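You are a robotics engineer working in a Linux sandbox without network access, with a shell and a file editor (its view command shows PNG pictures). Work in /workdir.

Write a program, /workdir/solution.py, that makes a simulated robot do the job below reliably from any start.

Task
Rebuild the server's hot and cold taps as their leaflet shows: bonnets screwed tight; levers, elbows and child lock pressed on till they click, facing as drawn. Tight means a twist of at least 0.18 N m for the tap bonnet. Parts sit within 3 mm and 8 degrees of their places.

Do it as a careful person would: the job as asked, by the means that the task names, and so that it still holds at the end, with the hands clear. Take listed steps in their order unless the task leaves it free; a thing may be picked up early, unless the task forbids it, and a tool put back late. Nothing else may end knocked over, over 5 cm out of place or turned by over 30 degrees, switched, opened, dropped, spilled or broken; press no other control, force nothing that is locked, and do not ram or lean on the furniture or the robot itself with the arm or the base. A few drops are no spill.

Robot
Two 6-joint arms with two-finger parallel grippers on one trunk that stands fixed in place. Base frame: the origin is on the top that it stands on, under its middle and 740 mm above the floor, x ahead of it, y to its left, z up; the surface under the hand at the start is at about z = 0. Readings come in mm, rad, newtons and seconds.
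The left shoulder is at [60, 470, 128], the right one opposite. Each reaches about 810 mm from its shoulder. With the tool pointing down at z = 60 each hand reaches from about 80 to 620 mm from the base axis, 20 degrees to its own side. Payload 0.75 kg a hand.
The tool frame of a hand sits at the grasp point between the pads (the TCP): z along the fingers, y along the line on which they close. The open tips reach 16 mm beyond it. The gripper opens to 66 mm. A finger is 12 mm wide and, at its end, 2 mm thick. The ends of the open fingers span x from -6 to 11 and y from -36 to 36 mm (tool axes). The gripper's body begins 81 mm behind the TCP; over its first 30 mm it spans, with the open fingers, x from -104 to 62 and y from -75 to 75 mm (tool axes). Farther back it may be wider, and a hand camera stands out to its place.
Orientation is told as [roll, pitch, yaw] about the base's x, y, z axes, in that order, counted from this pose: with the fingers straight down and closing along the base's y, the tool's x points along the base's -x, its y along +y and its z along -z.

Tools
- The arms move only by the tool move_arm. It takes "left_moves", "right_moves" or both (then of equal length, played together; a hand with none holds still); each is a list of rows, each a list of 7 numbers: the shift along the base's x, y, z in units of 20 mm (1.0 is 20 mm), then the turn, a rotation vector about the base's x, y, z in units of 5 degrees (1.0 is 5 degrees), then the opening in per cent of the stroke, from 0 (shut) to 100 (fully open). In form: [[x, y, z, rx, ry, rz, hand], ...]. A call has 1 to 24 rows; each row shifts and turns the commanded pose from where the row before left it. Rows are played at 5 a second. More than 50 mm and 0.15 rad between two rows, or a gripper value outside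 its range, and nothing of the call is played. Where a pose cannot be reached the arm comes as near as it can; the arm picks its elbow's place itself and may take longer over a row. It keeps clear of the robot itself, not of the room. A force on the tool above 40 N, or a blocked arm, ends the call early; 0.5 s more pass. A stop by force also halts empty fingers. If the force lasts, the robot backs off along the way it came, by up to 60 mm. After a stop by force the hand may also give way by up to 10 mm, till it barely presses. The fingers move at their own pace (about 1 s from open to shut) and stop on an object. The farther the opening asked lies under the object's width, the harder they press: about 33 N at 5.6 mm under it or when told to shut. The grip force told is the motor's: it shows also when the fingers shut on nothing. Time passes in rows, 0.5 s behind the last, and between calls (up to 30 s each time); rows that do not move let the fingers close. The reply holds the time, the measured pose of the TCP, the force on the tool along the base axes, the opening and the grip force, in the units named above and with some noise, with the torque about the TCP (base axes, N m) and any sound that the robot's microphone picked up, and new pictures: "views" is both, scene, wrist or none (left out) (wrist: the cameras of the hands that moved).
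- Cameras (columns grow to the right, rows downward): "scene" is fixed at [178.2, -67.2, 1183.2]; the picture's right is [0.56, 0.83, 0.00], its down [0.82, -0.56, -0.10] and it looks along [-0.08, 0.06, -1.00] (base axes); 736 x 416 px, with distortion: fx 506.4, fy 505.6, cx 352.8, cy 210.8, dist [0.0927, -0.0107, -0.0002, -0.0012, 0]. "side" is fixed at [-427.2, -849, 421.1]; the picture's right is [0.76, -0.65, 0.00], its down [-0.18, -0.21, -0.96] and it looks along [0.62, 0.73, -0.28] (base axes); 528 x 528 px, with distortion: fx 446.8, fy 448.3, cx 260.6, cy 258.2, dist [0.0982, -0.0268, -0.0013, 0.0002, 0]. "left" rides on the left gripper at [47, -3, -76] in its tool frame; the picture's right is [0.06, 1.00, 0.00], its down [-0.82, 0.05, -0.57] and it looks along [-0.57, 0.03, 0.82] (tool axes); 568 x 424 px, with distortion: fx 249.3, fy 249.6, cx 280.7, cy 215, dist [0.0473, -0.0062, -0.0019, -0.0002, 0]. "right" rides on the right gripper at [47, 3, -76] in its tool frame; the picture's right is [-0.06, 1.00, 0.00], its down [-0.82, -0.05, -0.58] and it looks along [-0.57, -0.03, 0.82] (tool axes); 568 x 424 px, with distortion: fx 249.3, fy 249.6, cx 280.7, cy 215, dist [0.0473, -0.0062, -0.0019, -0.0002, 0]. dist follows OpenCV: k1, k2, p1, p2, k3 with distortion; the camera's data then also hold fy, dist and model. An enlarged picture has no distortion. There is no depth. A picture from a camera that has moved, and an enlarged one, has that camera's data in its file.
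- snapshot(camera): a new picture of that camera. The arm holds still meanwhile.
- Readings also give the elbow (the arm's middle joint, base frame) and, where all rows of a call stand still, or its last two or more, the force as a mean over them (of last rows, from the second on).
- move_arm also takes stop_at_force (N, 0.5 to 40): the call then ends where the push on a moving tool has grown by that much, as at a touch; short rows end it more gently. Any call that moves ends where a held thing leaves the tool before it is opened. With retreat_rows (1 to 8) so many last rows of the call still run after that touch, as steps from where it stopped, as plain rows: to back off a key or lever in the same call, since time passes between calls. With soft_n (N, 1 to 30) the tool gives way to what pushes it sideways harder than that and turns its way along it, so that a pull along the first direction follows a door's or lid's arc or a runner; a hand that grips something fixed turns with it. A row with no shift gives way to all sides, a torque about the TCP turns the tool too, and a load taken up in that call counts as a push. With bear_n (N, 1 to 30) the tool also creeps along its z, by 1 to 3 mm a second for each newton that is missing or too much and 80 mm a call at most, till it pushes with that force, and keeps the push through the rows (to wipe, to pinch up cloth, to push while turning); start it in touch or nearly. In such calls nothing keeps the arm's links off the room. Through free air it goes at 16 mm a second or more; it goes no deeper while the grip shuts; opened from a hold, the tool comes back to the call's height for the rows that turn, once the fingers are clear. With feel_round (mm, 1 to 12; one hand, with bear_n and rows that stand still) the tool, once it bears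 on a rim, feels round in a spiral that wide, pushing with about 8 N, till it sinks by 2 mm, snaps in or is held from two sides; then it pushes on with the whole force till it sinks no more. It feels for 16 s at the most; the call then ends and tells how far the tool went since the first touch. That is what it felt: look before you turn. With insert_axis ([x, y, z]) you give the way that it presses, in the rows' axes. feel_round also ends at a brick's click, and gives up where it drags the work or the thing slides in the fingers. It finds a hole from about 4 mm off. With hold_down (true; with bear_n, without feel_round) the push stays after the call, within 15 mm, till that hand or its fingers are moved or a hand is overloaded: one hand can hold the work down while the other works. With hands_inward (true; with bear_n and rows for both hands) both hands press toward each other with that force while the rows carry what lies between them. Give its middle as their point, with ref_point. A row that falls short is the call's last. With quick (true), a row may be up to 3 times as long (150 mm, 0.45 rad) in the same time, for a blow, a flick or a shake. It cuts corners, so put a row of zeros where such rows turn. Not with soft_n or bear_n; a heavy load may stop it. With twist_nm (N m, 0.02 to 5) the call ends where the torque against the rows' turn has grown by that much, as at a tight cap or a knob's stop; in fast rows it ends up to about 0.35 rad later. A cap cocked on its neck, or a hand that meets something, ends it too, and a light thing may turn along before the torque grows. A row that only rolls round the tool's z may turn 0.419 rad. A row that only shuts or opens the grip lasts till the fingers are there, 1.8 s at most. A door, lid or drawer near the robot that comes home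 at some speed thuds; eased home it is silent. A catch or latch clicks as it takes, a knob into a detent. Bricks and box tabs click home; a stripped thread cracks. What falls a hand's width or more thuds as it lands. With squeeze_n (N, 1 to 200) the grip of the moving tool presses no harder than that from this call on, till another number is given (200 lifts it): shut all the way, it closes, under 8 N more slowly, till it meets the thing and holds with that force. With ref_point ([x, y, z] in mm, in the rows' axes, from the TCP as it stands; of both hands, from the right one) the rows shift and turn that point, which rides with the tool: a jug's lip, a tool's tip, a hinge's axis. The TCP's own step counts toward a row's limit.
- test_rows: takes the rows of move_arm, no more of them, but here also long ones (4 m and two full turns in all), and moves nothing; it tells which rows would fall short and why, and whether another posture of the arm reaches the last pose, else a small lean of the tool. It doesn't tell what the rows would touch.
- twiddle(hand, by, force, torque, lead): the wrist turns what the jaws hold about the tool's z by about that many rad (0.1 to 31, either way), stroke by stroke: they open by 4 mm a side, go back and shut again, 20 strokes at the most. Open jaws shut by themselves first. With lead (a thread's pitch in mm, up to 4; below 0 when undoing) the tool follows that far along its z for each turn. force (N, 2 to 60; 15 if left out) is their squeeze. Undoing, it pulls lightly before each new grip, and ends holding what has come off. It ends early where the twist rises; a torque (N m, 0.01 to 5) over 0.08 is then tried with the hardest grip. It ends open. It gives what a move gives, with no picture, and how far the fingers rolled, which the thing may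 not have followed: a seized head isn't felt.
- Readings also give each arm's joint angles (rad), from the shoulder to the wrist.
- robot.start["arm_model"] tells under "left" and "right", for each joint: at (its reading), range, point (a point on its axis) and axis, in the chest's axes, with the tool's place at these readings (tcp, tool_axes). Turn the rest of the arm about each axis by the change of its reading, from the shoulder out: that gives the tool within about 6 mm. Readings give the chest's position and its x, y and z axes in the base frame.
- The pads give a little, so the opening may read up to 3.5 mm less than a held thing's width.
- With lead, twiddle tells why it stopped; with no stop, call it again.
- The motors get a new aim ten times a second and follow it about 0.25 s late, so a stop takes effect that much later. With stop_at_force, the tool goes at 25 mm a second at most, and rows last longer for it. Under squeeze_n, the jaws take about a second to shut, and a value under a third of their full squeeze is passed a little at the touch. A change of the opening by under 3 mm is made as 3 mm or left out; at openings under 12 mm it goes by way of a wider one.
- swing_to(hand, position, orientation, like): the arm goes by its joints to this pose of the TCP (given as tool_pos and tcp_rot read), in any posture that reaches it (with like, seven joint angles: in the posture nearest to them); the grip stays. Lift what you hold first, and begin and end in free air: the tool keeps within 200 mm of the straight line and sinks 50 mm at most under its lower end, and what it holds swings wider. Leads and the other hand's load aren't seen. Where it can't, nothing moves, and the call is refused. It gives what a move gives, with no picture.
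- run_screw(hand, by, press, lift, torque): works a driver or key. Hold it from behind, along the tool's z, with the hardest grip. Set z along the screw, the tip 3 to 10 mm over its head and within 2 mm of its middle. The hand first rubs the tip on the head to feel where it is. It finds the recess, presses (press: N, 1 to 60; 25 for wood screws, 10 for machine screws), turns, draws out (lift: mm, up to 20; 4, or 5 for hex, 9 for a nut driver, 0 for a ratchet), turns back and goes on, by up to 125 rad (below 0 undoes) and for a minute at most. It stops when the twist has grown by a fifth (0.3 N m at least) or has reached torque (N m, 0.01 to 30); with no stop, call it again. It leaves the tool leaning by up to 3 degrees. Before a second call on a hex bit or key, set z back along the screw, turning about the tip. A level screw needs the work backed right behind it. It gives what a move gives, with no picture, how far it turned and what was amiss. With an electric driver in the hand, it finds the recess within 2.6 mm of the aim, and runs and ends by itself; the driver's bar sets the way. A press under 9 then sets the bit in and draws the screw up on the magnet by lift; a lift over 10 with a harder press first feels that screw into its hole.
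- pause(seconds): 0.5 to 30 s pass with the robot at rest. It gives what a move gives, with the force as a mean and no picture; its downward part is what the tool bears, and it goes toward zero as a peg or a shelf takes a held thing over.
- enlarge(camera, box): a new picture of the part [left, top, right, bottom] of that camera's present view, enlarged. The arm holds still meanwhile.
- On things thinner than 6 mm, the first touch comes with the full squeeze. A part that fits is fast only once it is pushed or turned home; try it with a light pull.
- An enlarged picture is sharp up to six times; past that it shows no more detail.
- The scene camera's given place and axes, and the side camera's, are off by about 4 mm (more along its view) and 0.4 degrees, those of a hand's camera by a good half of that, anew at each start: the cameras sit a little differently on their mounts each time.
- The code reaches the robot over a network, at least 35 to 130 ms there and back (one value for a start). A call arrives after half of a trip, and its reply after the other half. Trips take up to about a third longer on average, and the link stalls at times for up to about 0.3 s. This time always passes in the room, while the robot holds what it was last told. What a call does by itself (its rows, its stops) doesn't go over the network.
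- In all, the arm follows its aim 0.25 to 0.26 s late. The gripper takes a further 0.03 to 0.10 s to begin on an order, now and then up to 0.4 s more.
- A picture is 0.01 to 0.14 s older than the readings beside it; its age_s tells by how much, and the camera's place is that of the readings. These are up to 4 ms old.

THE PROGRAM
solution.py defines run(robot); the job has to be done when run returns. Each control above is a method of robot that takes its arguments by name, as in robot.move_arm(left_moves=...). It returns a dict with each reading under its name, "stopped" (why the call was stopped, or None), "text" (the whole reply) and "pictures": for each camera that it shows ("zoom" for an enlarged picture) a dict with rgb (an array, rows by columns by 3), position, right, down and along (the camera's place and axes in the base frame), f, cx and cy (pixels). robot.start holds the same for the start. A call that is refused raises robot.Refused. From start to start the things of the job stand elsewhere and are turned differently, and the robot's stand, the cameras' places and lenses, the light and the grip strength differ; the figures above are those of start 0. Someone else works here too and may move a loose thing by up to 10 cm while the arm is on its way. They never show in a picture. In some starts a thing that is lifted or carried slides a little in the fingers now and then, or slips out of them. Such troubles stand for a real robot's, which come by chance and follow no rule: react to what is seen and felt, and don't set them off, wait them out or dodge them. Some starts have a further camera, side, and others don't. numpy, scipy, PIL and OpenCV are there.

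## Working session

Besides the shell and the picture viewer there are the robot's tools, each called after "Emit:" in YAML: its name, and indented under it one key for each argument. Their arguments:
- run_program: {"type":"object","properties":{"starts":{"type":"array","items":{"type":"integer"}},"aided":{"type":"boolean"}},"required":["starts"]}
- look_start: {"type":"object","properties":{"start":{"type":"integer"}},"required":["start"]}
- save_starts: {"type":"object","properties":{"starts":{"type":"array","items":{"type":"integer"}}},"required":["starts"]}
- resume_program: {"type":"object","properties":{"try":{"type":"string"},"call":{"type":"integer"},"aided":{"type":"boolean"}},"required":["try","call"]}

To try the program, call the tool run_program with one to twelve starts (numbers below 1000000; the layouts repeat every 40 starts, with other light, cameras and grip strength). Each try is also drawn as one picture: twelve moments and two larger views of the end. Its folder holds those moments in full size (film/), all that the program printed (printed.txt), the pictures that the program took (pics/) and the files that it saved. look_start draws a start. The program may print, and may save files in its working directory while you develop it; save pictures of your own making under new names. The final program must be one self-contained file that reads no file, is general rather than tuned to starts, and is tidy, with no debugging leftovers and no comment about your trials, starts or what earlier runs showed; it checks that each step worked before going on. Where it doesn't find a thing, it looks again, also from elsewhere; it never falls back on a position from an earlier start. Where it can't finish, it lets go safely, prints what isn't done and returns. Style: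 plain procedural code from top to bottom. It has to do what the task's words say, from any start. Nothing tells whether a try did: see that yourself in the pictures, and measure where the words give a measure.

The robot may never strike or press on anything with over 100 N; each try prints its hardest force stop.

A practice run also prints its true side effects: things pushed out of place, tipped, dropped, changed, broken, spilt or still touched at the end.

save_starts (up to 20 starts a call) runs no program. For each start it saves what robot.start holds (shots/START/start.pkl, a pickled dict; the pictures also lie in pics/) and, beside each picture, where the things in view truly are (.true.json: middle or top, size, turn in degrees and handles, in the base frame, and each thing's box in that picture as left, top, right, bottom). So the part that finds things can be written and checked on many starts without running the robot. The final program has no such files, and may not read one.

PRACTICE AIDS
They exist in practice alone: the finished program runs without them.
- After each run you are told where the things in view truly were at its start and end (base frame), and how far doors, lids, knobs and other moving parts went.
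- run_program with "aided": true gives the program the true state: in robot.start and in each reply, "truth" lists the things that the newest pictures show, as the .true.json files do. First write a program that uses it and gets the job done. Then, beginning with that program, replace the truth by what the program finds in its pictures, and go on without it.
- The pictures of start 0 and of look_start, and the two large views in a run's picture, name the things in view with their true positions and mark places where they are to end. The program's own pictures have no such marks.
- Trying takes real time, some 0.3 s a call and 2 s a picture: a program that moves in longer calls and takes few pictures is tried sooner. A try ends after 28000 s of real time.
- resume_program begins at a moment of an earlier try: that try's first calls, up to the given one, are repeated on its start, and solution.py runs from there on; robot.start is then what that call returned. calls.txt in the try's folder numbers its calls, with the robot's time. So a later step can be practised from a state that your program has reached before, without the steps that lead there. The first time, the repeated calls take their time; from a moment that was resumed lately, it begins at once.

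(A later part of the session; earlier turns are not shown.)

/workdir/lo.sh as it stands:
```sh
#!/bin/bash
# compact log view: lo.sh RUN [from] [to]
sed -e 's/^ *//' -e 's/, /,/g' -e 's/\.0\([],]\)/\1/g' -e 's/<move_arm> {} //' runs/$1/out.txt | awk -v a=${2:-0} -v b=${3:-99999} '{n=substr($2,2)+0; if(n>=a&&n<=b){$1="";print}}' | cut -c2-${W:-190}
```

Emit:
run_program:
  starts: [1016,1017,1022,1009,1011,1013,1015,1018,1019,1020,1026,1039]
  aided: true

```text
start 1016: the program ran to its end; ended at 1580 s after 900 calls; force stops 0; side effects: none; picture: runs/043_start1016/film.png
truly, at the start (base frame, mm): valve cup middle [175.0, 338.0, 10.0], turned -80.0 degrees; valve stem middle [287.0, 422.0, 26.0], turned 90.0 degrees; valve spring middle [243.0, 477.0, 8.0], turned -15.0 degrees; sealing ring middle [306.0, 363.0, 21.0], turned -93.0 degrees; valve cup middle [193.0, 238.0, 10.0], turned -145.0 degrees; valve stem middle [137.0, -17.0, 26.0], turned 4.0 degrees; valve spring middle [105.0, -132.0, 8.0], turned 50.0 degrees; sealing ring middle [325.0, -182.0, 21.0], turned -79.0 degrees; tap bonnet middle [22.0, 220.0, 12.0], turned 85.0 degrees; red tap lever middle [191.0, -141.0, 13.0], turned -168.0 degrees; inlet elbow middle [101.0, 316.0, 8.0], turned 97.0 degrees; tap bonnet middle [82.0, 32.0, 12.0], turned 1.0 degrees; blue tap lever middle [142.0, 93.0, 10.0], turned 78.0 degrees; inlet elbow middle [30.0, -79.0, 8.0], turned -9.0 degrees; child lock button middle [223.0, -250.0, 7.0], turned 84.0 degrees; tap parts block middle [304.0, 315.0, 10.0], turned -93.0 degrees
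truly, at the end (base frame, mm): valve cup middle [242.0, 42.0, 60.0], turned -84.0 degrees; valve stem middle [242.0, 138.0, 82.0], turned 40.0 degrees; sealing ring middle [242.0, 139.0, 69.0], turned -108.0 degrees; valve cup middle [242.0, 138.0, 60.0], turned -153.0 degrees; valve stem middle [242.0, 42.0, 82.0], turned 14.0 degrees; valve spring middle [243.0, 42.0, 81.0], turned -129.0 degrees; sealing ring middle [242.0, 42.0, 69.0], turned -34.0 degrees; tap bonnet middle [242.0, 138.0, 83.0], turned 129.0 degrees; red tap lever middle [222.0, 137.0, 108.0], turned -88.0 degrees; inlet elbow middle [314.0, 42.0, 78.0], turned -91.0 degrees; tap bonnet middle [242.0, 42.0, 83.0], turned -46.0 degrees; blue tap lever middle [222.0, 41.0, 104.0], turned -88.0 degrees; inlet elbow middle [314.0, 138.0, 78.0], turned -93.0 degrees; child lock button middle [242.0, 138.0, 121.0], turned 92.0 degrees; tap parts block middle [304.0, 315.0, 10.0], turned -93.0 degrees
Both taps are rebuilt.

start 1017: the program ran to its end; ended at 1455 s after 821 calls; force stops 0; side effects: none; picture: runs/043_start1017/film.png
truly, at the start (base frame, mm): valve cup middle [352.0, 271.0, 10.0], turned 168.0 degrees; valve stem middle [479.0, 26.0, 26.0], turned 152.0 degrees; valve spring middle [326.0, 192.0, 8.0], turned 28.0 degrees; sealing ring middle [428.0, 303.0, 21.0], turned -91.0 degrees; valve cup middle [507.0, -221.0, 10.0], turned -134.0 degrees; valve stem middle [319.0, -184.0, 26.0], turned -111.0 degrees; valve spring middle [411.0, -306.0, 8.0], turned 102.0 degrees; sealing ring middle [379.0, -234.0, 21.0], turned -104.0 degrees; tap bonnet middle [552.0, 349.0, 12.0], turned -83.0 degrees; red tap lever middle [289.0, -248.0, 13.0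], turned -116.0 degrees; inlet elbow middle [252.0, 194.0, 8.0], turned -129.0 degrees; tap bonnet middle [78.0, -133.0, 12.0], turned 58.0 degrees; blue tap lever middle [443.0, 388.0, 10.0], turned 158.0 degrees; inlet elbow middle [122.0, -25.0, 8.0], turned 35.0 degrees; child lock button middle [467.0, -237.0, 7.0], turned -93.0 degrees; tap parts block middle [391.0, -187.0, 10.0], turned -104.0 degrees
truly, at the end (base frame, mm): valve cup middle [342.0, 88.0, 60.0], turned 146.0 degrees; valve stem middle [342.0, 88.0, 82.0], turned 137.0 degrees; valve spring middle [343.0, 87.0, 81.0], turned 20.0 degrees; sealing ring middle [342.0, 88.0, 69.0], turned -105.0 degrees; valve cup middle [342.0, -9.0, 60.0], turned -101.0 degrees; valve stem middle [342.0, -8.0, 82.0], turned -96.0 degrees; valve spring middle [342.0, -9.0, 81.0], turned 128.0 degrees; sealing ring middle [342.0, -8.0, 69.0], turned -57.0 degrees; tap bonnet middle [342.0, 88.0, 83.0], turned -49.0 degrees; red tap lever middle [322.0, 88.0, 108.0], turned -89.0 degrees; inlet elbow middle [414.0, 88.0, 78.0], turned -90.0 degrees; tap bonnet middle [342.0, -8.0, 83.0], turned 25.0 degrees; blue tap lever middle [322.0, -9.0, 104.0], turned -88.0 degrees; inlet elbow middle [414.0, -9.0, 78.0], turned -93.0 degrees; child lock button middle [342.0, 88.0, 121.0], turned -61.0 degrees; tap parts block middle [427.0, 255.0, 10.0], turned -91.0 degrees
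Both taps are rebuilt.

start 1022: the program ran to its end; ended at 1415 s after 833 calls; force stops 0; side effects: none; picture: runs/043_start1022/film.png
truly, at the start (base frame, mm): valve cup middle [258.0, -81.0, 10.0], turned -3.0 degrees; valve stem middle [193.0, 243.0, 26.0], turned -176.0 degrees; valve spring middle [405.0, 96.0, 6.0], turned 85.0 degrees; sealing ring middle [320.0, 421.0, 21.0], turned -108.0 degrees; valve cup middle [217.0, -256.0, 10.0], turned -31.0 degrees; valve stem middle [56.0, -201.0, 26.0], turned -148.0 degrees; valve spring middle [232.0, -168.0, 8.0], turned 68.0 degrees; sealing ring middle [329.0, -174.0, 21.0], turned -97.0 degrees; tap bonnet middle [410.0, 366.0, 12.0], turned 177.0 degrees; red tap lever middle [237.0, -313.0, 13.0], turned -63.0 degrees; inlet elbow middle [456.0, 425.0, 8.0], turned 21.0 degrees; tap bonnet middle [476.0, -114.0, 12.0], turned -147.0 degrees; blue tap lever middle [180.0, 300.0, 10.0], turned 98.0 degrees; inlet elbow middle [161.0, -119.0, 8.0], turned -94.0 degrees; child lock button middle [144.0, 25.0, 7.0], turned -17.0 degrees; tap parts block middle [335.0, -126.0, 10.0], turned -97.0 degrees
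truly, at the end (base frame, mm): valve cup middle [292.0, 138.0, 60.0], turned 29.0 degrees; valve stem middle [292.0, 139.0, 82.0], turned -172.0 degrees; valve spring middle [292.0, 140.0, 81.0], turned -115.0 degrees; sealing ring middle [291.0, 138.0, 69.0], turned -147.0 degrees; valve cup middle [292.0, 41.0, 60.0], turned -8.0 degrees; valve stem middle [291.0, 42.0, 82.0], turned -171.0 degrees; valve spring middle [291.0, 41.0, 81.0], turned 73.0 degrees; sealing ring middle [291.0, 43.0, 69.0], turned -28.0 degrees; tap bonnet middle [292.0, 138.0, 83.0], turned 134.0 degrees; red tap lever middle [272.0, 137.0, 108.0], turned -88.0 degrees; inlet elbow middle [364.0, 138.0, 78.0], turned -91.0 degrees; tap bonnet middle [292.0, 42.0, 83.0], turned -133.0 degrees; blue tap lever middle [272.0, 42.0, 104.0], turned -90.0 degrees; inlet elbow middle [364.0, 42.0, 78.0], turned -89.0 degrees; child lock button middle [292.0, 138.0, 121.0], turned -1.0 degrees; tap parts block middle [305.0, 376.0, 10.0], turned -108.0 degrees
Both taps are rebuilt.

start 1009: the program ran to its end; ended at 1308 s after 786 calls; force stops 0; side effects: none; picture: runs/043_start1009/film.png
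truly, at the start (base frame, mm): valve cup middle [74.0, 343.0, 10.0], turned -105.0 degrees; valve stem middle [352.0, 198.0, 26.0], turned 107.0 degrees; valve spring middle [315.0, 52.0, 8.0], turned 88.0 degrees; sealing ring middle [270.0, 299.0, 21.0], turned -104.0 degrees; valve cup middle [179.0, 167.0, 10.0], turned 150.0 degrees; valve stem middle [66.0, 37.0, 26.0], turned 77.0 degrees; valve spring middle [117.0, -240.0, 8.0], turned -131.0 degrees; sealing ring middle [237.0, -278.0, 21.0], turned -69.0 degrees; tap bonnet middle [57.0, 94.0, 12.0], turned 60.0 degrees; red tap lever middle [385.0, -284.0, 13.0], turned 12.0 degrees; inlet elbow middle [163.0, 267.0, 8.0], turned 165.0 degrees; tap bonnet middle [-11.0, -215.0, 12.0], turned 111.0 degrees; blue tap lever middle [339.0, 135.0, 10.0], turned 166.0 degrees; inlet elbow middle [66.0, -193.0, 8.0], turned 57.0 degrees; child lock button middle [124.0, 97.0, 7.0], turned 146.0 degrees; tap leaflet middle [485.0, -9.0, 133.0], turned -87.0 degrees
truly, at the end (base frame, mm): valve cup middle [192.0, 38.0, 60.0], turned -96.0 degrees; valve stem middle [192.0, 38.0, 82.0], turned 61.0 degrees; valve spring middle [192.0, 37.0, 81.0], turned 104.0 degrees; sealing ring middle [192.0, 38.0, 69.0], turned -108.0 degrees; valve cup middle [192.0, -58.0, 60.0], turned 111.0 degrees; valve spring middle [192.0, -57.0, 81.0], turned -136.0 degrees; sealing ring middle [192.0, -58.0, 69.0], turned -52.0 degrees; tap bonnet middle [192.0, 38.0, 83.0], turned 72.0 degrees; red tap lever middle [172.0, 38.0, 108.0], turned -90.0 degrees; inlet elbow middle [264.0, -58.0, 78.0], turned -90.0 degrees; tap bonnet middle [192.0, -58.0, 83.0], turned 27.0 degrees; blue tap lever middle [171.0, -58.0,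 104.0], turned -90.0 degrees; inlet elbow middle [264.0, 38.0, 78.0], turned -91.0 degrees; child lock button middle [192.0, 38.0, 121.0], turned 145.0 degrees; tap parts block middle [259.0, 253.0, 10.0], turned -104.0 degrees; tap parts block middle [219.0, -233.0, 10.0], turned -69.0 degrees
Both taps are rebuilt.

start 1011: the program ran to its end; ended at 1253 s after 775 calls; force stops 1, the hardest at 40 N; side effects: none; picture: runs/043_start1011/film.png
truly, at the start (base frame, mm): valve cup middle [251.0, -49.0, 10.0], turned 152.0 degrees; valve stem middle [235.0, -10.0, 26.0], turned -164.0 degrees; valve spring middle [257.0, -117.0, 8.0], turned 34.0 degrees; sealing ring middle [412.0, 206.0, 21.0], turned -71.0 degrees; valve cup middle [43.0, -303.0, 10.0], turned -55.0 degrees; valve stem middle [317.0, -346.0, 26.0], turned -66.0 degrees; valve spring middle [389.0, -207.0, 8.0], turned 79.0 degrees; sealing ring middle [418.0, -393.0, 21.0], turned -89.0 degrees; tap bonnet middle [330.0, 162.0, 12.0], turned -32.0 degrees; red tap lever middle [132.0, -264.0, 13.0], turned -63.0 degrees; inlet elbow middle [231.0, 37.0, 8.0], turned -124.0 degrees; tap bonnet middle [285.0, -418.0, 12.0], turned 150.0 degrees; blue tap lever middle [498.0, -37.0, 10.0], turned 125.0 degrees; inlet elbow middle [138.0, -121.0, 8.0], turned -112.0 degrees; child lock button middle [341.0, -288.0, 7.0], turned 0.0 degrees; tap parts block middle [427.0, 160.0, 10.0], turned -71.0 degrees
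truly, at the end (base frame, mm): valve cup middle [342.0, -12.0, 60.0], turned 131.0 degrees; valve stem middle [342.0, -108.0, 82.0], turned 165.0 degrees; valve spring middle [342.0, -12.0, 81.0], turned 36.0 degrees; sealing ring middle [342.0, -12.0, 69.0], turned -56.0 degrees; valve cup middle [342.0, -109.0, 60.0], turned -105.0 degrees; valve stem middle [342.0, -12.0, 82.0], turned -43.0 degrees; valve spring middle [342.0, -109.0, 81.0], turned 73.0 degrees; sealing ring middle [341.0, -108.0, 69.0], turned -45.0 degrees; tap bonnet middle [342.0, -12.0, 83.0], turned -46.0 degrees; red tap lever middle [321.0, -12.0, 108.0], turned -90.0 degrees; inlet elbow middle [414.0, -12.0, 78.0], turned -88.0 degrees; tap bonnet middle [342.0, -108.0, 83.0], turned -180.0 degrees; blue tap lever middle [321.0, -108.0, 104.0], turned -90.0 degrees; inlet elbow middle [414.0, -108.0, 78.0], turned -89.0 degrees; child lock button middle [342.0, -12.0, 121.0], turned 29.0 degrees; tap parts block middle [417.0, -345.0, 10.0], turned -89.0 degrees
Both taps are rebuilt.

start 1013: the program ran to its end; ended at 1496 s after 904 calls; force stops 0; side effects: none; picture: runs/043_start1013/film.png
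truly, at the start (base frame, mm): valve cup middle [298.0, 333.0, 10.0], turned -26.0 degrees; valve stem middle [414.0, 180.0, 26.0], turned -5.0 degrees; valve spring middle [241.0, 2.0, 8.0], turned -177.0 degrees; sealing ring middle [331.0, 229.0, 21.0], turned -104.0 degrees; valve cup middle [211.0, -472.0, 10.0], turned 89.0 degrees; valve stem middle [420.0, -52.0, 26.0], turned -5.0 degrees; valve spring middle [229.0, -424.0, 8.0], turned -140.0 degrees; sealing ring middle [442.0, -359.0, 21.0], turned -97.0 degrees; tap bonnet middle [87.0, 169.0, 12.0], turned -26.0 degrees; red tap lever middle [145.0, -124.0, 13.0], turned -5.0 degrees; inlet elbow middle [168.0, -2.0, 8.0], turned 164.0 degrees; tap bonnet middle [450.0, -143.0, 12.0], turned 94.0 degrees; blue tap lever middle [475.0, 88.0, 10.0], turned -6.0 degrees; inlet elbow middle [110.0, -238.0, 8.0], turned -169.0 degrees; child lock button middle [202.0, -55.0, 7.0], turned -3.0 degrees; tap parts block middle [320.0, 183.0, 10.0], turned -104.0 degrees
truly, at the end (base frame, mm): valve cup middle [292.0, -12.0, 60.0], turned -66.0 degrees; valve stem middle [292.0, -12.0, 82.0], turned -21.0 degrees; valve spring middle [292.0, -11.0, 81.0], turned 142.0 degrees; sealing ring middle [292.0, -11.0, 69.0], turned -120.0 degrees; valve cup middle [292.0, -108.0, 60.0], turned 169.0 degrees; valve stem middle [292.0, -108.0, 82.0], turned 12.0 degrees; valve spring middle [292.0, -108.0, 81.0], turned -96.0 degrees; sealing ring middle [292.0, -108.0, 69.0], turned -55.0 degrees; tap bonnet middle [292.0, -12.0, 83.0], turned -11.0 degrees; red tap lever middle [272.0, -12.0, 108.0], turned -91.0 degrees; inlet elbow middle [364.0, -12.0, 78.0], turned -91.0 degrees; tap bonnet middle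 [292.0, -108.0, 83.0], turned 107.0 degrees; blue tap lever middle [271.0, -107.0, 104.0], turned -92.0 degrees; inlet elbow middle [364.0, -108.0, 78.0], turned -90.0 degrees; child lock button middle [292.0, -12.0, 121.0], turned 28.0 degrees; tap parts block middle [448.0, -312.0, 10.0], turned -97.0 degrees
Both taps are rebuilt.

start 1015: the program ran to its end; ended at 1496 s after 886 calls; force stops 0; side effects: none; picture: runs/043_start1015/film.png
truly, at the start (base frame, mm): valve cup middle [368.0, -69.0, 10.0], turned 155.0 degrees; valve stem middle [204.0, 156.0, 26.0], turned -168.0 degrees; valve spring middle [242.0, 288.0, 8.0], turned -27.0 degrees; sealing ring middle [316.0, 249.0, 21.0], turned -81.0 degrees; valve cup middle [9.0, -191.0, 10.0], turned -59.0 degrees; valve stem middle [118.0, 156.0, 26.0], turned 16.0 degrees; valve spring middle [398.0, 35.0, 8.0], turned -74.0 degrees; sealing ring middle [235.0, -343.0, 21.0], turned -82.0 degrees; tap bonnet middle [182.0, 305.0, 12.0], turned -120.0 degrees; red tap lever middle [26.0, -306.0, 13.0], turned -29.0 degrees; inlet elbow middle [141.0, 223.0, 8.0], turned -3.0 degrees; tap bonnet middle [118.0, -38.0, 12.0], turned -26.0 degrees; blue tap lever middle [437.0, 258.0, 10.0], turned 142.0 degrees; inlet elbow middle [118.0, -119.0, 8.0], turned 52.0 degrees; child lock button middle [127.0, 61.0, 7.0], turned -69.0 degrees; tap parts block middle [324.0, 201.0, 10.0], turned -81.0 degrees
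truly, at the end (base frame, mm): valve cup middle [243.0, -58.0, 60.0], turned 179.0 degrees; valve stem middle [242.0, 38.0, 82.0], turned -161.0 degrees; valve spring middle [243.0, 37.0, 81.0], turned -32.0 degrees; sealing ring middle [242.0, 38.0, 69.0], turned -104.0 degrees; valve cup middle [242.0, 38.0, 60.0], turned -79.0 degrees; valve stem middle [243.0, -58.0, 82.0], turned 93.0 degrees; valve spring middle [242.0, -58.0, 81.0], turned -2.0 degrees; sealing ring middle [242.0, -58.0, 69.0], turned -21.0 degrees; tap bonnet middle [242.0, 38.0, 83.0], turned -119.0 degrees; red tap lever middle [222.0, 38.0, 108.0], turned -90.0 degrees; inlet elbow middle [314.0, 38.0, 78.0], turned -89.0 degrees; tap bonnet middle [242.0, -58.0, 83.0], turned -94.0 degrees; blue tap lever middle [221.0, -58.0, 104.0], turned -91.0 degrees; inlet elbow middle [314.0, -58.0, 78.0], turned -90.0 degrees; child lock button middle [242.0, 38.0, 121.0], turned -74.0 degrees; tap parts block middle [228.0, -297.0, 10.0], turned -82.0 degrees
Both taps are rebuilt.

start 1018: the program ran to its end; ended at 1347 s after 879 calls; force stops 0; side effects: none; picture: runs/043_start1018/film.png
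truly, at the start (base frame, mm): valve cup middle [277.0, -58.0, 10.0], turned 155.0 degrees; valve stem middle [469.0, 483.0, 26.0], turned -145.0 degrees; valve spring middle [241.0, 324.0, 8.0], turned -47.0 degrees; sealing ring middle [372.0, 407.0, 21.0], turned -100.0 degrees; valve cup middle [518.0, -166.0, 10.0], turned 148.0 degrees; valve stem middle [281.0, -5.0, 26.0], turned -123.0 degrees; valve spring middle [214.0, -165.0, 8.0], turned 145.0 degrees; sealing ring middle [433.0, -175.0, 21.0], turned -99.0 degrees; tap bonnet middle [444.0, 382.0, 12.0], turned 25.0 degrees; red tap lever middle [347.0, -146.0, 13.0], turned 108.0 degrees; inlet elbow middle [479.0, 185.0, 8.0], turned -70.0 degrees; tap bonnet middle [328.0, -209.0, 12.0], turned 74.0 degrees; blue tap lever middle [214.0, 114.0, 10.0], turned -122.0 degrees; inlet elbow middle [336.0, -69.0, 8.0], turned 110.0 degrees; child lock button middle [138.0, 11.0, 7.0], turned 111.0 degrees; tap parts block middle [441.0, -128.0, 10.0], turned -99.0 degrees
truly, at the end (base frame, mm): valve cup middle [342.0, 138.0, 60.0], turned 172.0 degrees; valve stem middle [342.0, 138.0, 82.0], turned 175.0 degrees; valve spring middle [342.0, 139.0, 81.0], turned -48.0 degrees; sealing ring middle [342.0, 138.0, 69.0], turned -128.0 degrees; valve cup middle [342.0, 42.0, 60.0], turned 171.0 degrees; valve stem middle [342.0, 42.0, 82.0], turned -122.0 degrees; valve spring middle [341.0, 43.0, 81.0], turned 134.0 degrees; sealing ring middle [342.0, 41.0, 69.0], turned 18.0 degrees; tap bonnet middle [342.0, 138.0, 83.0], turned -19.0 degrees; red tap lever middle [322.0, 138.0, 108.0], turned -89.0 degrees; inlet elbow middle [414.0, 138.0, 78.0], turned -90.0 degrees; tap bonnet middle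 [342.0, 42.0, 83.0], turned -3.0 degrees; blue tap lever middle [322.0, 41.0, 104.0], turned -88.0 degrees; inlet elbow middle [414.0, 42.0, 78.0], turned -91.0 degrees; child lock button middle [342.0, 138.0, 121.0], turned 145.0 degrees; tap parts block middle [364.0, 360.0, 10.0], turned -100.0 degrees
Both taps are rebuilt.

start 1019: the program ran to its end; ended at 1206 s after 754 calls; force stops 0; side effects: none; picture: runs/043_start1019/film.png
truly, at the start (base frame, mm): valve cup middle [161.0, 174.0, 10.0], turned 112.0 degrees; valve stem middle [271.0, -91.0, 26.0], turned -98.0 degrees; valve spring middle [468.0, 134.0, 8.0], turned 1.0 degrees; sealing ring middle [436.0, 295.0, 21.0], turned -70.0 degrees; valve cup middle [237.0, -55.0, 10.0], turned -88.0 degrees; valve stem middle [439.0, -150.0, 26.0], turned -156.0 degrees; valve spring middle [478.0, -40.0, 8.0], turned -19.0 degrees; sealing ring middle [377.0, -336.0, 21.0], turned -83.0 degrees; tap bonnet middle [342.0, 176.0, 12.0], turned -95.0 degrees; red tap lever middle [253.0, 38.0, 13.0], turned -64.0 degrees; inlet elbow middle [189.0, -34.0, 8.0], turned -10.0 degrees; tap bonnet middle [566.0, -248.0, 12.0], turned 3.0 degrees; blue tap lever middle [327.0, 254.0, 10.0], turned 81.0 degrees; inlet elbow middle [281.0, -178.0, 8.0], turned 43.0 degrees; child lock button middle [147.0, -250.0, 7.0], turned -80.0 degrees; tap parts block middle [452.0, 250.0, 10.0], turned -70.0 degrees
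truly, at the end (base frame, mm): valve cup middle [342.0, 38.0, 60.0], turned 124.0 degrees; valve stem middle [343.0, 38.0, 82.0], turned -111.0 degrees; valve spring middle [342.0, 38.0, 81.0], turned 12.0 degrees; sealing ring middle [342.0, 38.0, 69.0], turned -98.0 degrees; valve cup middle [342.0, -58.0, 60.0], turned -126.0 degrees; valve stem middle [341.0, -58.0, 82.0], turned -139.0 degrees; valve spring middle [340.0, -59.0, 81.0], turned -15.0 degrees; sealing ring middle [341.0, -58.0, 69.0], turned -39.0 degrees; tap bonnet middle [342.0, 38.0, 83.0], turned -119.0 degrees; red tap lever middle [322.0, 37.0, 108.0], turned -88.0 degrees; inlet elbow middle [414.0, 38.0, 78.0], turned -91.0 degrees; tap bonnet middle [342.0, -58.0, 83.0], turned 51.0 degrees; blue tap lever middle [321.0, -59.0, 104.0], turned -88.0 degrees; inlet elbow middle [414.0, -58.0, 78.0], turned -88.0 degrees; child lock button middle [342.0, 38.0, 121.0], turned -85.0 degrees; tap parts block middle [372.0, -288.0, 10.0], turned -84.0 degrees
Both taps are rebuilt.

start 1020: the program ran to its end; ended at 1449 s after 826 calls; force stops 0; side effects: none; picture: runs/043_start1020/film.png
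truly, at the start (base frame, mm): valve cup middle [426.0, 117.0, 10.0], turned 79.0 degrees; valve stem middle [428.0, -77.0, 26.0], turned -177.0 degrees; valve spring middle [326.0, 371.0, 8.0], turned -18.0 degrees; sealing ring middle [357.0, 308.0, 21.0], turned -83.0 degrees; valve cup middle [160.0, 81.0, 10.0], turned -80.0 degrees; valve stem middle [155.0, 6.0, 26.0], turned -41.0 degrees; valve spring middle [253.0, -240.0, 8.0], turned -151.0 degrees; sealing ring middle [422.0, -245.0, 21.0], turned -86.0 degrees; tap bonnet middle [260.0, 279.0, 12.0], turned -154.0 degrees; red tap lever middle [335.0, -205.0, 13.0], turned 49.0 degrees; inlet elbow middle [437.0, 266.0, 8.0], turned -72.0 degrees; tap bonnet middle [284.0, -132.0, 12.0], turned 122.0 degrees; blue tap lever middle [188.0, 185.0, 10.0], turned 149.0 degrees; inlet elbow middle [92.0, -304.0, 8.0], turned -98.0 degrees; child lock button middle [163.0, -325.0, 7.0], turned -87.0 degrees; tap parts block middle [363.0, 260.0, 10.0], turned -83.0 degrees
truly, at the end (base frame, mm): valve cup middle [292.0, -8.0, 60.0], turned 56.0 degrees; valve stem middle [292.0, -8.0, 82.0], turned -162.0 degrees; valve spring middle [292.0, 89.0, 81.0], turned -79.0 degrees; sealing ring middle [292.0, 89.0, 69.0], turned -98.0 degrees; valve cup middle [292.0, 88.0, 60.0], turned -67.0 degrees; valve stem middle [292.0, 88.0, 82.0], turned -24.0 degrees; valve spring middle [292.0, -9.0, 81.0], turned -142.0 degrees; sealing ring middle [292.0, -8.0, 69.0], turned -42.0 degrees; tap bonnet middle [292.0, 88.0, 83.0], turned -166.0 degrees; red tap lever middle [272.0, 87.0, 108.0], turned -88.0 degrees; inlet elbow middle [364.0, 88.0, 78.0], turned -91.0 degrees; tap bonnet middle [292.0, -8.0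, 83.0], turned 121.0 degrees; blue tap lever middle [271.0, -8.0, 104.0], turned -91.0 degrees; inlet elbow middle [364.0, -8.0, 78.0], turned -90.0 degrees; child lock button middle [292.0, 88.0, 121.0], turned -152.0 degrees; tap parts block middle [363.0, 260.0, 10.0], turned -83.0 degrees
Both taps are rebuilt.

start 1026: the program ran to its end; ended at 1671 s after 989 calls; force stops 0; side effects: none; picture: runs/043_start1026/film.png
truly, at the start (base frame, mm): valve cup middle [136.0, 140.0, 10.0], turned -111.0 degrees; valve stem middle [283.0, 366.0, 26.0], turned -32.0 degrees; valve spring middle [290.0, 86.0, 6.0], turned 85.0 degrees; sealing ring middle [473.0, 362.0, 21.0], turned -111.0 degrees; valve cup middle [205.0, 20.0, 10.0], turned 81.0 degrees; valve stem middle [312.0, 224.0, 26.0], turned 15.0 degrees; valve spring middle [300.0, -71.0, 8.0], turned 98.0 degrees; sealing ring middle [402.0, -237.0, 21.0], turned -99.0 degrees; tap bonnet middle [349.0, 281.0, 12.0], turned -38.0 degrees; red tap lever middle [272.0, -165.0, 13.0], turned 10.0 degrees; inlet elbow middle [444.0, 111.0, 10.0], turned -15.0 degrees; tap bonnet middle [76.0, -122.0, 12.0], turned 175.0 degrees; blue tap lever middle [231.0, 172.0, 10.0], turned 175.0 degrees; inlet elbow middle [470.0, -6.0, 8.0], turned 32.0 degrees; child lock button middle [459.0, -75.0, 7.0], turned -32.0 degrees; tap parts block middle [410.0, -190.0, 10.0], turned -99.0 degrees
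truly, at the end (base frame, mm): valve cup middle [342.0, 42.0, 60.0], turned -86.0 degrees; valve stem middle [342.0, 42.0, 82.0], turned -65.0 degrees; valve spring middle [342.0, 42.0, 81.0], turned 54.0 degrees; sealing ring middle [342.0, 138.0, 69.0], turned -138.0 degrees; valve cup middle [342.0, 138.0, 60.0], turned 114.0 degrees; valve stem middle [342.0, 138.0, 82.0], turned 17.0 degrees; valve spring middle [342.0, 139.0, 81.0], turned 113.0 degrees; sealing ring middle [342.0, 41.0, 69.0], turned 16.0 degrees; tap bonnet middle [342.0, 138.0, 83.0], turned -70.0 degrees; red tap lever middle [322.0, 138.0, 108.0], turned -91.0 degrees; inlet elbow middle [414.0, 42.0, 78.0], turned -91.0 degrees; tap bonnet middle [342.0, 42.0, 83.0], turned -177.0 degrees; blue tap lever middle [322.0, 41.0, 104.0], turned -88.0 degrees; inlet elbow middle [414.0, 138.0, 78.0], turned -89.0 degrees; child lock button middle [342.0, 138.0, 121.0], turned 33.0 degrees; tap parts block middle [456.0, 318.0, 10.0], turned -111.0 degrees
Both taps are rebuilt.

start 1039: the program ran to its end; ended at 1427 s after 847 calls; force stops 0; side effects: none; picture: runs/043_start1039/film.png
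truly, at the start (base frame, mm): valve cup middle [60.0, 181.0, 10.0], turned -175.0 degrees; valve stem middle [222.0, 376.0, 26.0], turned -100.0 degrees; valve spring middle [135.0, 141.0, 8.0], turned -179.0 degrees; sealing ring middle [285.0, 312.0, 21.0], turned -78.0 degrees; valve cup middle [286.0, -124.0, 10.0], turned -8.0 degrees; valve stem middle [381.0, 38.0, 30.0], turned -131.0 degrees; valve spring middle [243.0, -121.0, 8.0], turned -97.0 degrees; sealing ring middle [365.0, -243.0, 21.0], turned -90.0 degrees; tap bonnet middle [402.0, 251.0, 12.0], turned -177.0 degrees; red tap lever middle [455.0, -328.0, 13.0], turned 130.0 degrees; inlet elbow middle [453.0, 402.0, 8.0], turned -174.0 degrees; tap bonnet middle [101.0, -286.0, 12.0], turned 102.0 degrees; blue tap lever middle [119.0, 42.0, 10.0], turned 41.0 degrees; inlet elbow middle [245.0, 58.0, 10.0], turned -170.0 degrees; child lock button middle [212.0, 3.0, 7.0], turned 170.0 degrees; tap parts block middle [365.0, -195.0, 10.0], turned -90.0 degrees
truly, at the end (base frame, mm): valve stem middle [292.0, -8.0, 82.0], turned -132.0 degrees; valve spring middle [291.0, 87.0, 81.0], turned -171.0 degrees; sealing ring middle [292.0, 89.0, 69.0], turned -92.0 degrees; valve cup middle [292.0, -8.0, 60.0], turned -7.0 degrees; valve stem middle [292.0, 88.0, 82.0], turned 166.0 degrees; valve spring middle [293.0, -7.0, 81.0], turned -81.0 degrees; sealing ring middle [292.0, -8.0, 69.0], turned -45.0 degrees; tap bonnet middle [292.0, 88.0, 83.0], turned 145.0 degrees; red tap lever middle [272.0, 88.0, 108.0], turned -89.0 degrees; inlet elbow middle [364.0, -8.0, 78.0], turned -90.0 degrees; tap bonnet middle [292.0, -8.0, 83.0], turned 38.0 degrees; blue tap lever middle [271.0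, -8.0, 104.0], turned -90.0 degrees; inlet elbow middle [364.0, 88.0, 78.0], turned -91.0 degrees; child lock button middle [292.0, 88.0, 121.0], turned 108.0 degrees; tap parts block middle [295.0, 265.0, 10.0], turned -79.0 degrees; tap parts block middle [365.0, -195.0, 10.0], turned -90.0 degrees
Both taps are rebuilt.
```

```bash
cd /workdir; cp main.py good_043.py; python an.py 043 150 | grep -v "lever -\?1 True q0.[89]"
```

```text
043_start1009 1308.0 #786 END cpu 167
  elbow #505 held q0.87 w31.3 d [0.6,-0.1,2.9] [1,-1,0] pic90
  elbow #539 INSPECT elbow 1 True q0.81 col0.98 [-0.7,0.5,5.9] tilt17 turn-4 pic97 TRUE [266,35] z[62,101] yaw-97 tilt17
  elbow #566 INSPECT elbow 1 True q0.78 col0.94 [-0.8,0.4,5.3] tilt14 turn-9 pic103 TRUE [266,36] z[62,99] yaw-99 tilt15
  elbow #598 look False q0.02 col0.00 d [0,0,0] pic112
  elbow #599 MOVE FAILED
  elbow #642 held q0.48 w17.0 d [-0.3,0,0.4] [0,0,0] pic123
  red le #698 settle failed [3.5,4.7] [1.3,0.6,0.9,0,1.6,1.6] [1.3,3.9,-2.9]
043_start1011 1252.8 #775 END cpu 182
  spring #168 INSPECT spring 1 False q1.00 col0.90 [-0,0,0] tilt0 turn0 pic38 TRUE [342,-109] z[73,89] yaw73 tilt0
  spring #210 SEARCHED ['spring'] missing [] ['spring[263,-115,7] q0.70n']
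  elbow #631 INSPECT elbow 1 True q0.80 col0.96 [-0.6,0.1,2] tilt0 turn4 pic113 TRUE [414,-11] z[65,93] yaw-86 tilt0
043_start1013 1495.7 #904 END cpu 271
  cup #77 look False q0.06 col0.00 d [0,0,0] pic9
  cup #78 MOVE FAILED
  cup #84 INSPECT cup -1 False q1.00 col0.00 [0,0,0] tilt0 turn0 pic11 TRUE [292,-12] z[50,70] yaw-60 tilt0
  cup #102 SEARCHED ['cup'] missing [] ['cup[276,-512,10] q0.86']
  elbow #664 settle failed [0.9,3.9] [1,0.7,0.8,0,1.6,-0] [0.7,1.6,-0.2]
  elbow #665 down on elbow right h32.0 roll0 False us q0.69 [0.2,0.5,-0.3]
  elbow #665 PRESSED elbow False
  red le #691 stopped in row 1 (right hand): the held thing left the tool [cmd=meas]
  red le #692 NOT HELD q0.57 w0.0 d [-0,-0,0] [0,0,0] pic126 TRUE [147,-119] z[0,26] yaw-3 tilt0
  red le #692 PUT BACK red lever
  red le #695 MOVE FAILED
  red le #721 INSPECT red lever 1 True q0.57 col0.59 [0.1,-0.2,1.4] tilt5 turn17 pic133 TRUE [280,5] z[92,124] yaw-145 tilt6
  red le #738 INSPECT red lever 1 True q0.55 col0.45 [0.1,-0.1,1.3] tilt5 turn-7 pic134 TRUE [283,7] z[92,124] yaw-155 tilt6
043_start1015 1495.7 #886 END cpu 270
  elbow #566 INSPECT elbow -1 True q0.87 col0.97 [-0.7,-0.4,1.6] tilt0 turn5 pic102 TRUE [314,-57] z[65,93] yaw-85 tilt0
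  elbow #604 left hand OOR: row 7 (row 7: the arm would meet the robot's body; short by 6.0 mm and 0.0 rad)
  elbow #606 MOVE FAILED
  elbow #645 stopped in row 11 (right hand): the held thing left the tool [cmd=meas]
  elbow #646 NOT HELD q0.10 w0.0 d [0,0,0] [0,0,0] pic117 TRUE [195,153] z[-3,19] yaw-29 tilt90
  elbow #646 PUT BACK elbow
  elbow #649 MOVE FAILED
  elbow #655 INSPECT elbow 1 False q1.00 col0.00 [0,0,0] tilt0 turn0 pic119 TRUE [314,-58] z[64,92] yaw-90 tilt0
  elbow #668 SEARCHED ['elbow'] missing [] ['elbow[202,154,10] q0.90 up0.0']
  elbow #718 INSPECT elbow 1 True q0.70 col0.97 [0.1,0.4,4.7] tilt3 turn-6 pic131 TRUE [316,36] z[63,99] yaw-97 tilt12
  lock #867 held q0.91 w17.1 d [0.4,-0.1,2.9] [0,0,0] pic156
043_start1016 1579.8 #900 END cpu 268
  spring #205 heard: thud
  spring #210 INSPECT spring -1 False q0.94 col0.44 [1.3,1,20.9] tilt0 turn-15 pic33 TRUE [279,-126] z[0,16] yaw167 tilt0
  spring #241 INSPECT spring -1 False q1.00 col0.77 [0,-0,0] tilt0 turn0 pic40 TRUE [243,138] z[73,89] yaw-78 tilt0
  spring #259 SEARCHED ['spring'] missing [] ['spring[282,-125,7] q0.80']
  elbow #625 left hand OOR: row 5 (row 5: the arm would meet the robot's body; short by 6.0 mm and 0.0 rad)
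  elbow #627 MOVE FAILED
  elbow #630 left hand OOR: row 24 (row 24: the arm would meet the robot's body; short by 12.0 mm and 0.0 rad)
  elbow #632 MOVE FAILED
  elbow #762 INSPECT elbow -1 True q0.82 col0.92 [-0.6,0.3,1.4] tilt0 turn-4 pic124 TRUE [314,41] z[65,93] yaw-94 tilt0
043_start1017 1454.9 #821 END cpu 226
043_start1018 1347.3 #879 END cpu 200
  cup #70 INSPECT cup 1 True q0.87 col0.95 [-1,1.3,26.8] tilt11 turn0 pic7 TRUE [341,139] z[72,100] yaw-168 tilt19
  cup #82 held q0.74 w17.0 d [-0.8,0.1,0.9] [1,-6,0] pic10
  elbow #621 INSPECT elbow 1 True q0.86 col0.97 [-0.2,0.8,6.3] tilt14 turn-2 pic102 TRUE [414,135] z[66,99] yaw-93 tilt15
  elbow #723 INSPECT elbow 1 True q0.86 col0.94 [-0.6,0.4,1.7] tilt0 turn-8 pic126 TRUE [414,137] z[65,93] yaw-99 tilt0
043_start1019 1206.4 #754 END cpu 123
  elbow #559 held q0.49 w14.7 d [0.3,0.1,-0.3] [0,0,0] pic94
  elbow #561 held q0.48 w17.1 d [0.6,-0,-0.8] [0,0,1] pic95
043_start1020 1449.1 #826 END cpu 281
  elbow #514 right hand OOR: row 1 (row 1: the arm would meet the robot's body; short by 5.0 mm and 0.017 rad)
  elbow #516 MOVE FAILED
  elbow #524 right hand OOR: row 2 (row 2: the arm would meet the robot's body; short by 6.0 mm and 0.0 rad)
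  elbow #526 MOVE FAILED
043_start1022 1414.6 #833 END cpu 216
  cup #78 look False q0.06 col0.00 d [0,0,0] pic10
  cup #79 MOVE FAILED
  cup #88 INSPECT cup 1 False q1.00 col0.00 [0,-0,0] tilt0 turn0 pic12 TRUE [292,42] z[50,70] yaw-8 tilt0
  cup #104 SEARCHED ['cup'] missing [] ['cup[286,-165,10] q0.80']
  cup #117 PUT BACK cup
  cup #120 MOVE FAILED
  spring #243 PUT BACK spring
  spring #246 MOVE FAILED
043_start1026 1670.8 #989 END cpu 281
  spring #238 INSPECT spring -1 False q0.82 col0.58 [2,-3.1,24.8] tilt0 turn-45 pic46 TRUE [342,139] z[73,89] yaw113 tilt0
  spring #245 INSPECT spring -1 False q1.00 col0.58 [0,0,0] tilt0 turn0 pic47 TRUE [342,139] z[73,89] yaw113 tilt0
  spring #260 SEARCHED ['spring'] missing [] ['spring[265,-71,7] q0.67']
  spring #305 SEARCHED ['spring'] missing [] ['spring[262,-75,7] q0.70 up0.0n']
  spring #318 held q0.70 w12.4 d [-0.7,0.2,3.7] [0,1,0] pic53
  elbow #729 INSPECT elbow 1 True q0.79 col0.92 [-0.6,0.1,1.6] tilt0 turn-4 pic115 TRUE [414,137] z[65,93] yaw-95 tilt0
  elbow #765 held q0.86 w23.5 d [-2,0.1,2.9] [0,9,0] pic120
  elbow #767 held q0.77 w23.5 d [-0.1,-0,1.2] [-1,-7,0] pic121
  elbow #817 INSPECT elbow -1 True q0.70 col0.92 [1.7,-0.3,1.7] tilt0 turn-4 pic133 TRUE [416,40] z[63,99] yaw-94 tilt11
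  lock #912 settle failed [1.6,4.6] [-1,1,0.8,0.1,0.9,-0.2] [12.9,-19.1,-1.2]
  lock #913 MOVE FAILED
  lock #925 settle failed [2.4,4.4] [-0.9,1,0.7,-0.3,1,0.5] [3.3,-5.1,2.3]
  lock #926 MOVE FAILED
043_start1039 1426.9 #847 END cpu 212
  spring #192 INSPECT spring -1 False q1.00 col0.88 [0,-0,-0] tilt0 turn0 pic38 TRUE [292,88] z[73,89] yaw-171 tilt0
  spring #256 SEARCHED ['spring'] missing [] ['spring[245,-120,7] q0.70n']
  bonnet #349 stopped in row 6 (left hand): the held thing left the tool [cmd=meas]
  bonnet #350 NOT HELD q0.12 w16.5 d [0,-0,0] [0,0,0] pic64 TRUE [400,240] z[0,23] yaw-173 tilt0
  bonnet #350 PUT BACK bonnet
  bonnet #354 MOVE FAILED
  elbow #601 held q0.88 w23.5 d [-0.7,0.2,2.8] [0,-7,0] pic93
```

```bash
cd /workdir && F='grep -v "look True\|play\|twist"'; echo 1013; W=160 ./lo.sh 043_start1013 695 790 | eval $F; echo 1022; W=160 ./lo.sh 043_start1022 104 124 | eval $F;  W=160 ./lo.sh 043_start1022 222 250 | eval $F; echo 1026;  W=160 ./lo.sh 043_start1026 208 330 | eval $F; W=160 ./lo.sh 043_start1026 895 950 | eval $F
```

```text
1013
#695 MOVE FAILED
#697 closer red lever[148,-127,13] q1.00 -> ['red lever[149,-121,13] q1.11n'] pic127
#697 == red lever[149,-121,13] q1.11n side 1 right cost 0.6 0.2 sort [0,0,0] q [1.3,0.3,1.9,-0,0.9,0.1]
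#705 grip w20.9 f13.0 miss [0.9,0.3]
#708 held q0.90 w20.9 d [-0.1,0,-0.2] [0,0,-1] pic130
#710 held q0.90 w20.9 d [-0.2,-0.1,0.1] [0,-2,1] pic131
#712 held q0.89 w20.9 d [0,0,-0.1] [0,0,0] pic132
#715 lowered True us q0.79 [0.5,0.3,0.2] from [-0.2,0.1,-1] to [0.5,-0.5,-1.5] dF [8,16,7] w20.9 lean 2
#721 INSPECT red lever 1 True q0.57 col0.59 [0.1,-0.2,1.4] tilt5 turn17 us q0.75 [0.3,0.6,0] pic133 TRUE [280,5] z[92,124] yaw-145 tilt6
#730 down on red lever right h10.4 roll-45 True us q0.71 [0.6,0.6,-0]
#738 INSPECT red lever 1 True q0.55 col0.45 [0.1,-0.1,1.3] tilt5 turn-7 us q0.75 [0.5,0.8,-0] pic134 TRUE [283,7] z[92,124] yaw-155 tilt6
#745 down on red lever right h10.3 roll-70 True us q0.67 [0.3,1,0.3]
#753 INSPECT red lever 1 True q0.58 col0.46 [0.2,-0.2,1.5] tilt5 turn-8 us q0.74 [0.4,0.8,0] pic135 TRUE [279,5] z[91,124] yaw-141 tilt6
#757 down on red lever right h10.5 roll-71 True us q0.67 [0.4,0.8,0.2]
#764 INSPECT red lever 1 True q0.87 col1.00 [0.3,-0.1,1.2] tilt5 turn-36 us q0.69 [0.1,0.7,0.1] pic136 TRUE [275,1] z[92,124] yaw-127 tilt6
#771 down on red lever right h10.2 roll-99 True us q0.72 [0.7,0.7,0.3]
#777 INSPECT red lever 1 True q0.88 col1.00 [0.3,0.2,1.3] tilt5 turn7 us q0.74 [0.6,0.9,0.2] pic137 TRUE [271,-15] z[91,124] yaw-82 tilt6
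#779 INSPECT red lever 1 True q0.90 col1.00 [0.3,0.2,1.2] tilt5 turn7 us q0.75 [0.2,0.8,0.3] pic138 TRUE [271,-15] z[91,124] yaw-82 tilt6
#784 down on red lever right h10.2 roll-55 True us q0.80 [0.4,0.6,0.1]
#790 INSPECT red lever 1 True q0.88 col1.00 [0.3,0.2,1.2] tilt5 turn1 us q0.74 [0.4,0.9,0.2] pic139 TRUE [271,-12] z[92,124] yaw-89 tilt6
1022
#104 SEARCHED ['cup'] missing [] ['cup[286,-165,10] q0.80']
#107 closer cup[286,-165,10] q0.80 -> ['cup[287,-165,10] q1.04n'] pic13
#107 == cup[287,-165,10] q1.04n side 1 left cost 2.4 0.9 sort [0,-30,0] q [-1.2,0.9,0.8,-0.1,0.8,0.1]
#114 grip w16.3 f4.2 miss [1.1,0.6]
#117 held q0.85 w16.3 d [-0.2,0.1,0.8] [0,0,0] pic16
#117 PUT BACK cup
#120 MOVE FAILED
#122 closer cup[287,-165,9] q1.00 -> ['cup[287,-163,10] q1.05n'] pic17
#122 == cup[287,-163,10] q1.05n side 1 left cost 2.4 0.9 sort [0,-30,0] q [-1.2,0.9,0.9,-0.1,0.8,0.1]
#223 lowered True us q0.79 [-0.5,0.7,-0.2] from [0.3,-0.1,-0.3] to [-0.1,-0,0.1] dF [8,18,7] w13.1 lean 8
#227 INSPECT spring -1 True q0.70 col0.85 [-0.7,-2,1.2] tilt2 turn0 us q0.72 [-0.9,0.7,-0.2] pic45 TRUE [292,41] z[73,89] yaw73 tilt0
#232 closer spring[407,96,6] q0.86 up-0.0 -> ['spring[411,98,6] q0.90 up-0.0n'] pic46
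#232 == spring[411,98,6] q0.90 up-0.0n side 1 left cost 8.5 4.2 sort [0,60,0] q [-0.7,1.1,0.6,-0.3,1.9,2.4]
#240 grip w12.4 f8.2 miss [0.2,0.3]
#243 held q0.81 w12.4 d [0.4,0.2,-0.2] [0,-1,0] pic49
#243 PUT BACK spring
#246 MOVE FAILED
#248 closer spring[412,95,6] q1.00 up0.0 -> ['spring[414,98,6] q0.83 up-0.0n'] pic50
#248 == spring[414,98,6] q0.83 up-0.0n side None left cost 10.5 0.5 sort [0,90,0] q [-0.8,0.7,1.3,0,1.2,-0.7]
1026
#211 put down [33,124,6] TRUE [35,122] z[-3,15] yaw60 tilt90
#213 closer spring[40,120,7] q1.00 up0.0 -> ['spring[39,124,7] q0.82 up-0.0n'] pic40
#213 == spring[39,124,7] q0.82 up-0.0n side -1 left cost 6.0 3.6 sort [0,-45,0] q [-2.1,0.3,2.2,1,1,0.8]
#222 grip w12.4 f10.6 miss [1,0.2]
#225 held q0.62 w12.4 d [-0.3,0,1] [1,2,-1] pic43
#228 held q0.67 w12.4 d [0.1,0,-0.2] [0,-1,0] pic44
#230 held q0.60 w12.4 d [0.2,0,-0] [0,0,0] pic45
#232 lowered True us q0.68 [0.1,-0.1,-0.4] from [0.2,0,1.4] to [1.8,-2.8,7.8] dF [2,0,4] w12.4 lean 45
#238 INSPECT spring -1 False q0.82 col0.58 [2,-3.1,24.8] tilt0 turn-45 us q0.81 [0.9,-0.5,-0.5] pic46 TRUE [342,139] z[73,89] yaw113 tilt0
#245 INSPECT spring -1 False q1.00 col0.58 [0,0,0] tilt0 turn0 us q0.78 [-0.2,0.3,0.6] pic47 TRUE [342,139] z[73,89] yaw113 tilt0
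#260 SEARCHED ['spring'] missing [] ['spring[265,-71,7] q0.67']
#263 closer spring[265,-71,7] q0.67 -> [] pic48
#267 INSPECT spring -1 False q1.00 col0.77 [0,0,0] tilt0 turn0 us q0.80 [0.8,-0.4,-0.1] pic49 TRUE [342,139] z[73,89] yaw113 tilt0
#284 closer spring[449,274,15] q0.53 -> ['spring[265,-71,7] q0.50','spring[429,-134,15] q0.50','spring[489,13,7] q0.50'] pic50
#305 SEARCHED ['spring'] missing [] ['spring[262,-75,7] q0.70 up0.0n']
#305 == spring[262,-75,7] q0.70 up0.0n side -1 left cost 5.8 2.3 sort [0,52,0] q [-1.1,0.6,1.6,-0.5,0.4,0.8]
#315 grip w12.4 f9.9 miss [0.8,1.1]
#318 held q0.70 w12.4 d [-0.7,0.2,3.7] [0,1,0] pic53
#321 held q0.65 w12.4 d [-0.1,-0.1,-0.6] [0,-1,0] pic54
#323 held q0.61 w12.4 d [0.1,-0.1,-0.2] [0,0,0] pic55
#330 lowered True us q0.69 [1,-0.3,-0.2] from [-0.3,-0,-0.7] to [1.2,0.1,-0] dF [20,-13,6] w12.4 lean 53
#897 down on blue lever left h22.8 roll0 True us q0.70 [0.3,-0.3,-0.5]
#899 heard: snap
#900 PRESSED blue lever True
#902 INSPECT blue lever -1 True q0.87 col1.00 [-0.3,-0.2,-2.3] tilt0 turn1 us q0.77 [0.5,-0.7,-0.1] pic149 TRUE [322,41] z[95,114] yaw-88 tilt0
#902 STEP lock cpu 272
#902 == lock[466,-74,7] q1.01n side 1 left cost 2.7 1.8 sort [0,-30,0] q [-1,1,0.8,0.1,0.9,-0.2]
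#912 settle failed [1.6,4.6] [-1,1,0.8,0.1,0.9,-0.2] [12.9,-19.1,-1.2]
#913 MOVE FAILED
#915 closer lock[467,-73,6] q1.01 -> ['lock[466,-73,7] q1.04n'] pic152
#915 == lock[466,-73,7] q1.04n side 1 left cost 3.7 2.9 sort [0,-30,0] q [-0.9,1,0.7,-0.3,1,0.5]
#925 settle failed [2.4,4.4] [-0.9,1,0.7,-0.3,1,0.5] [3.3,-5.1,2.3]
#926 MOVE FAILED
#931 closer lock[467,-72,7] q1.04 -> ['lock[465,-74,7] q1.03n'] pic155
#931 == lock[465,-74,7] q1.03n side None right cost 4.4 0.5 sort [0,0,0] q [0.8,0.9,0.8,-0,1.4,-0]
#941 grip w17.3 f9.1 miss [0.6,1.5]
#944 held q0.90 w17.3 d [-0.1,0,0.1] [0,0,0] pic158
#946 held q0.77 w17.3 d [0.3,-0,1.7] [0,1,0] pic159
#950 put down [220,-60,0] TRUE [215,-60] z[0,14] yaw-1 tilt0
```

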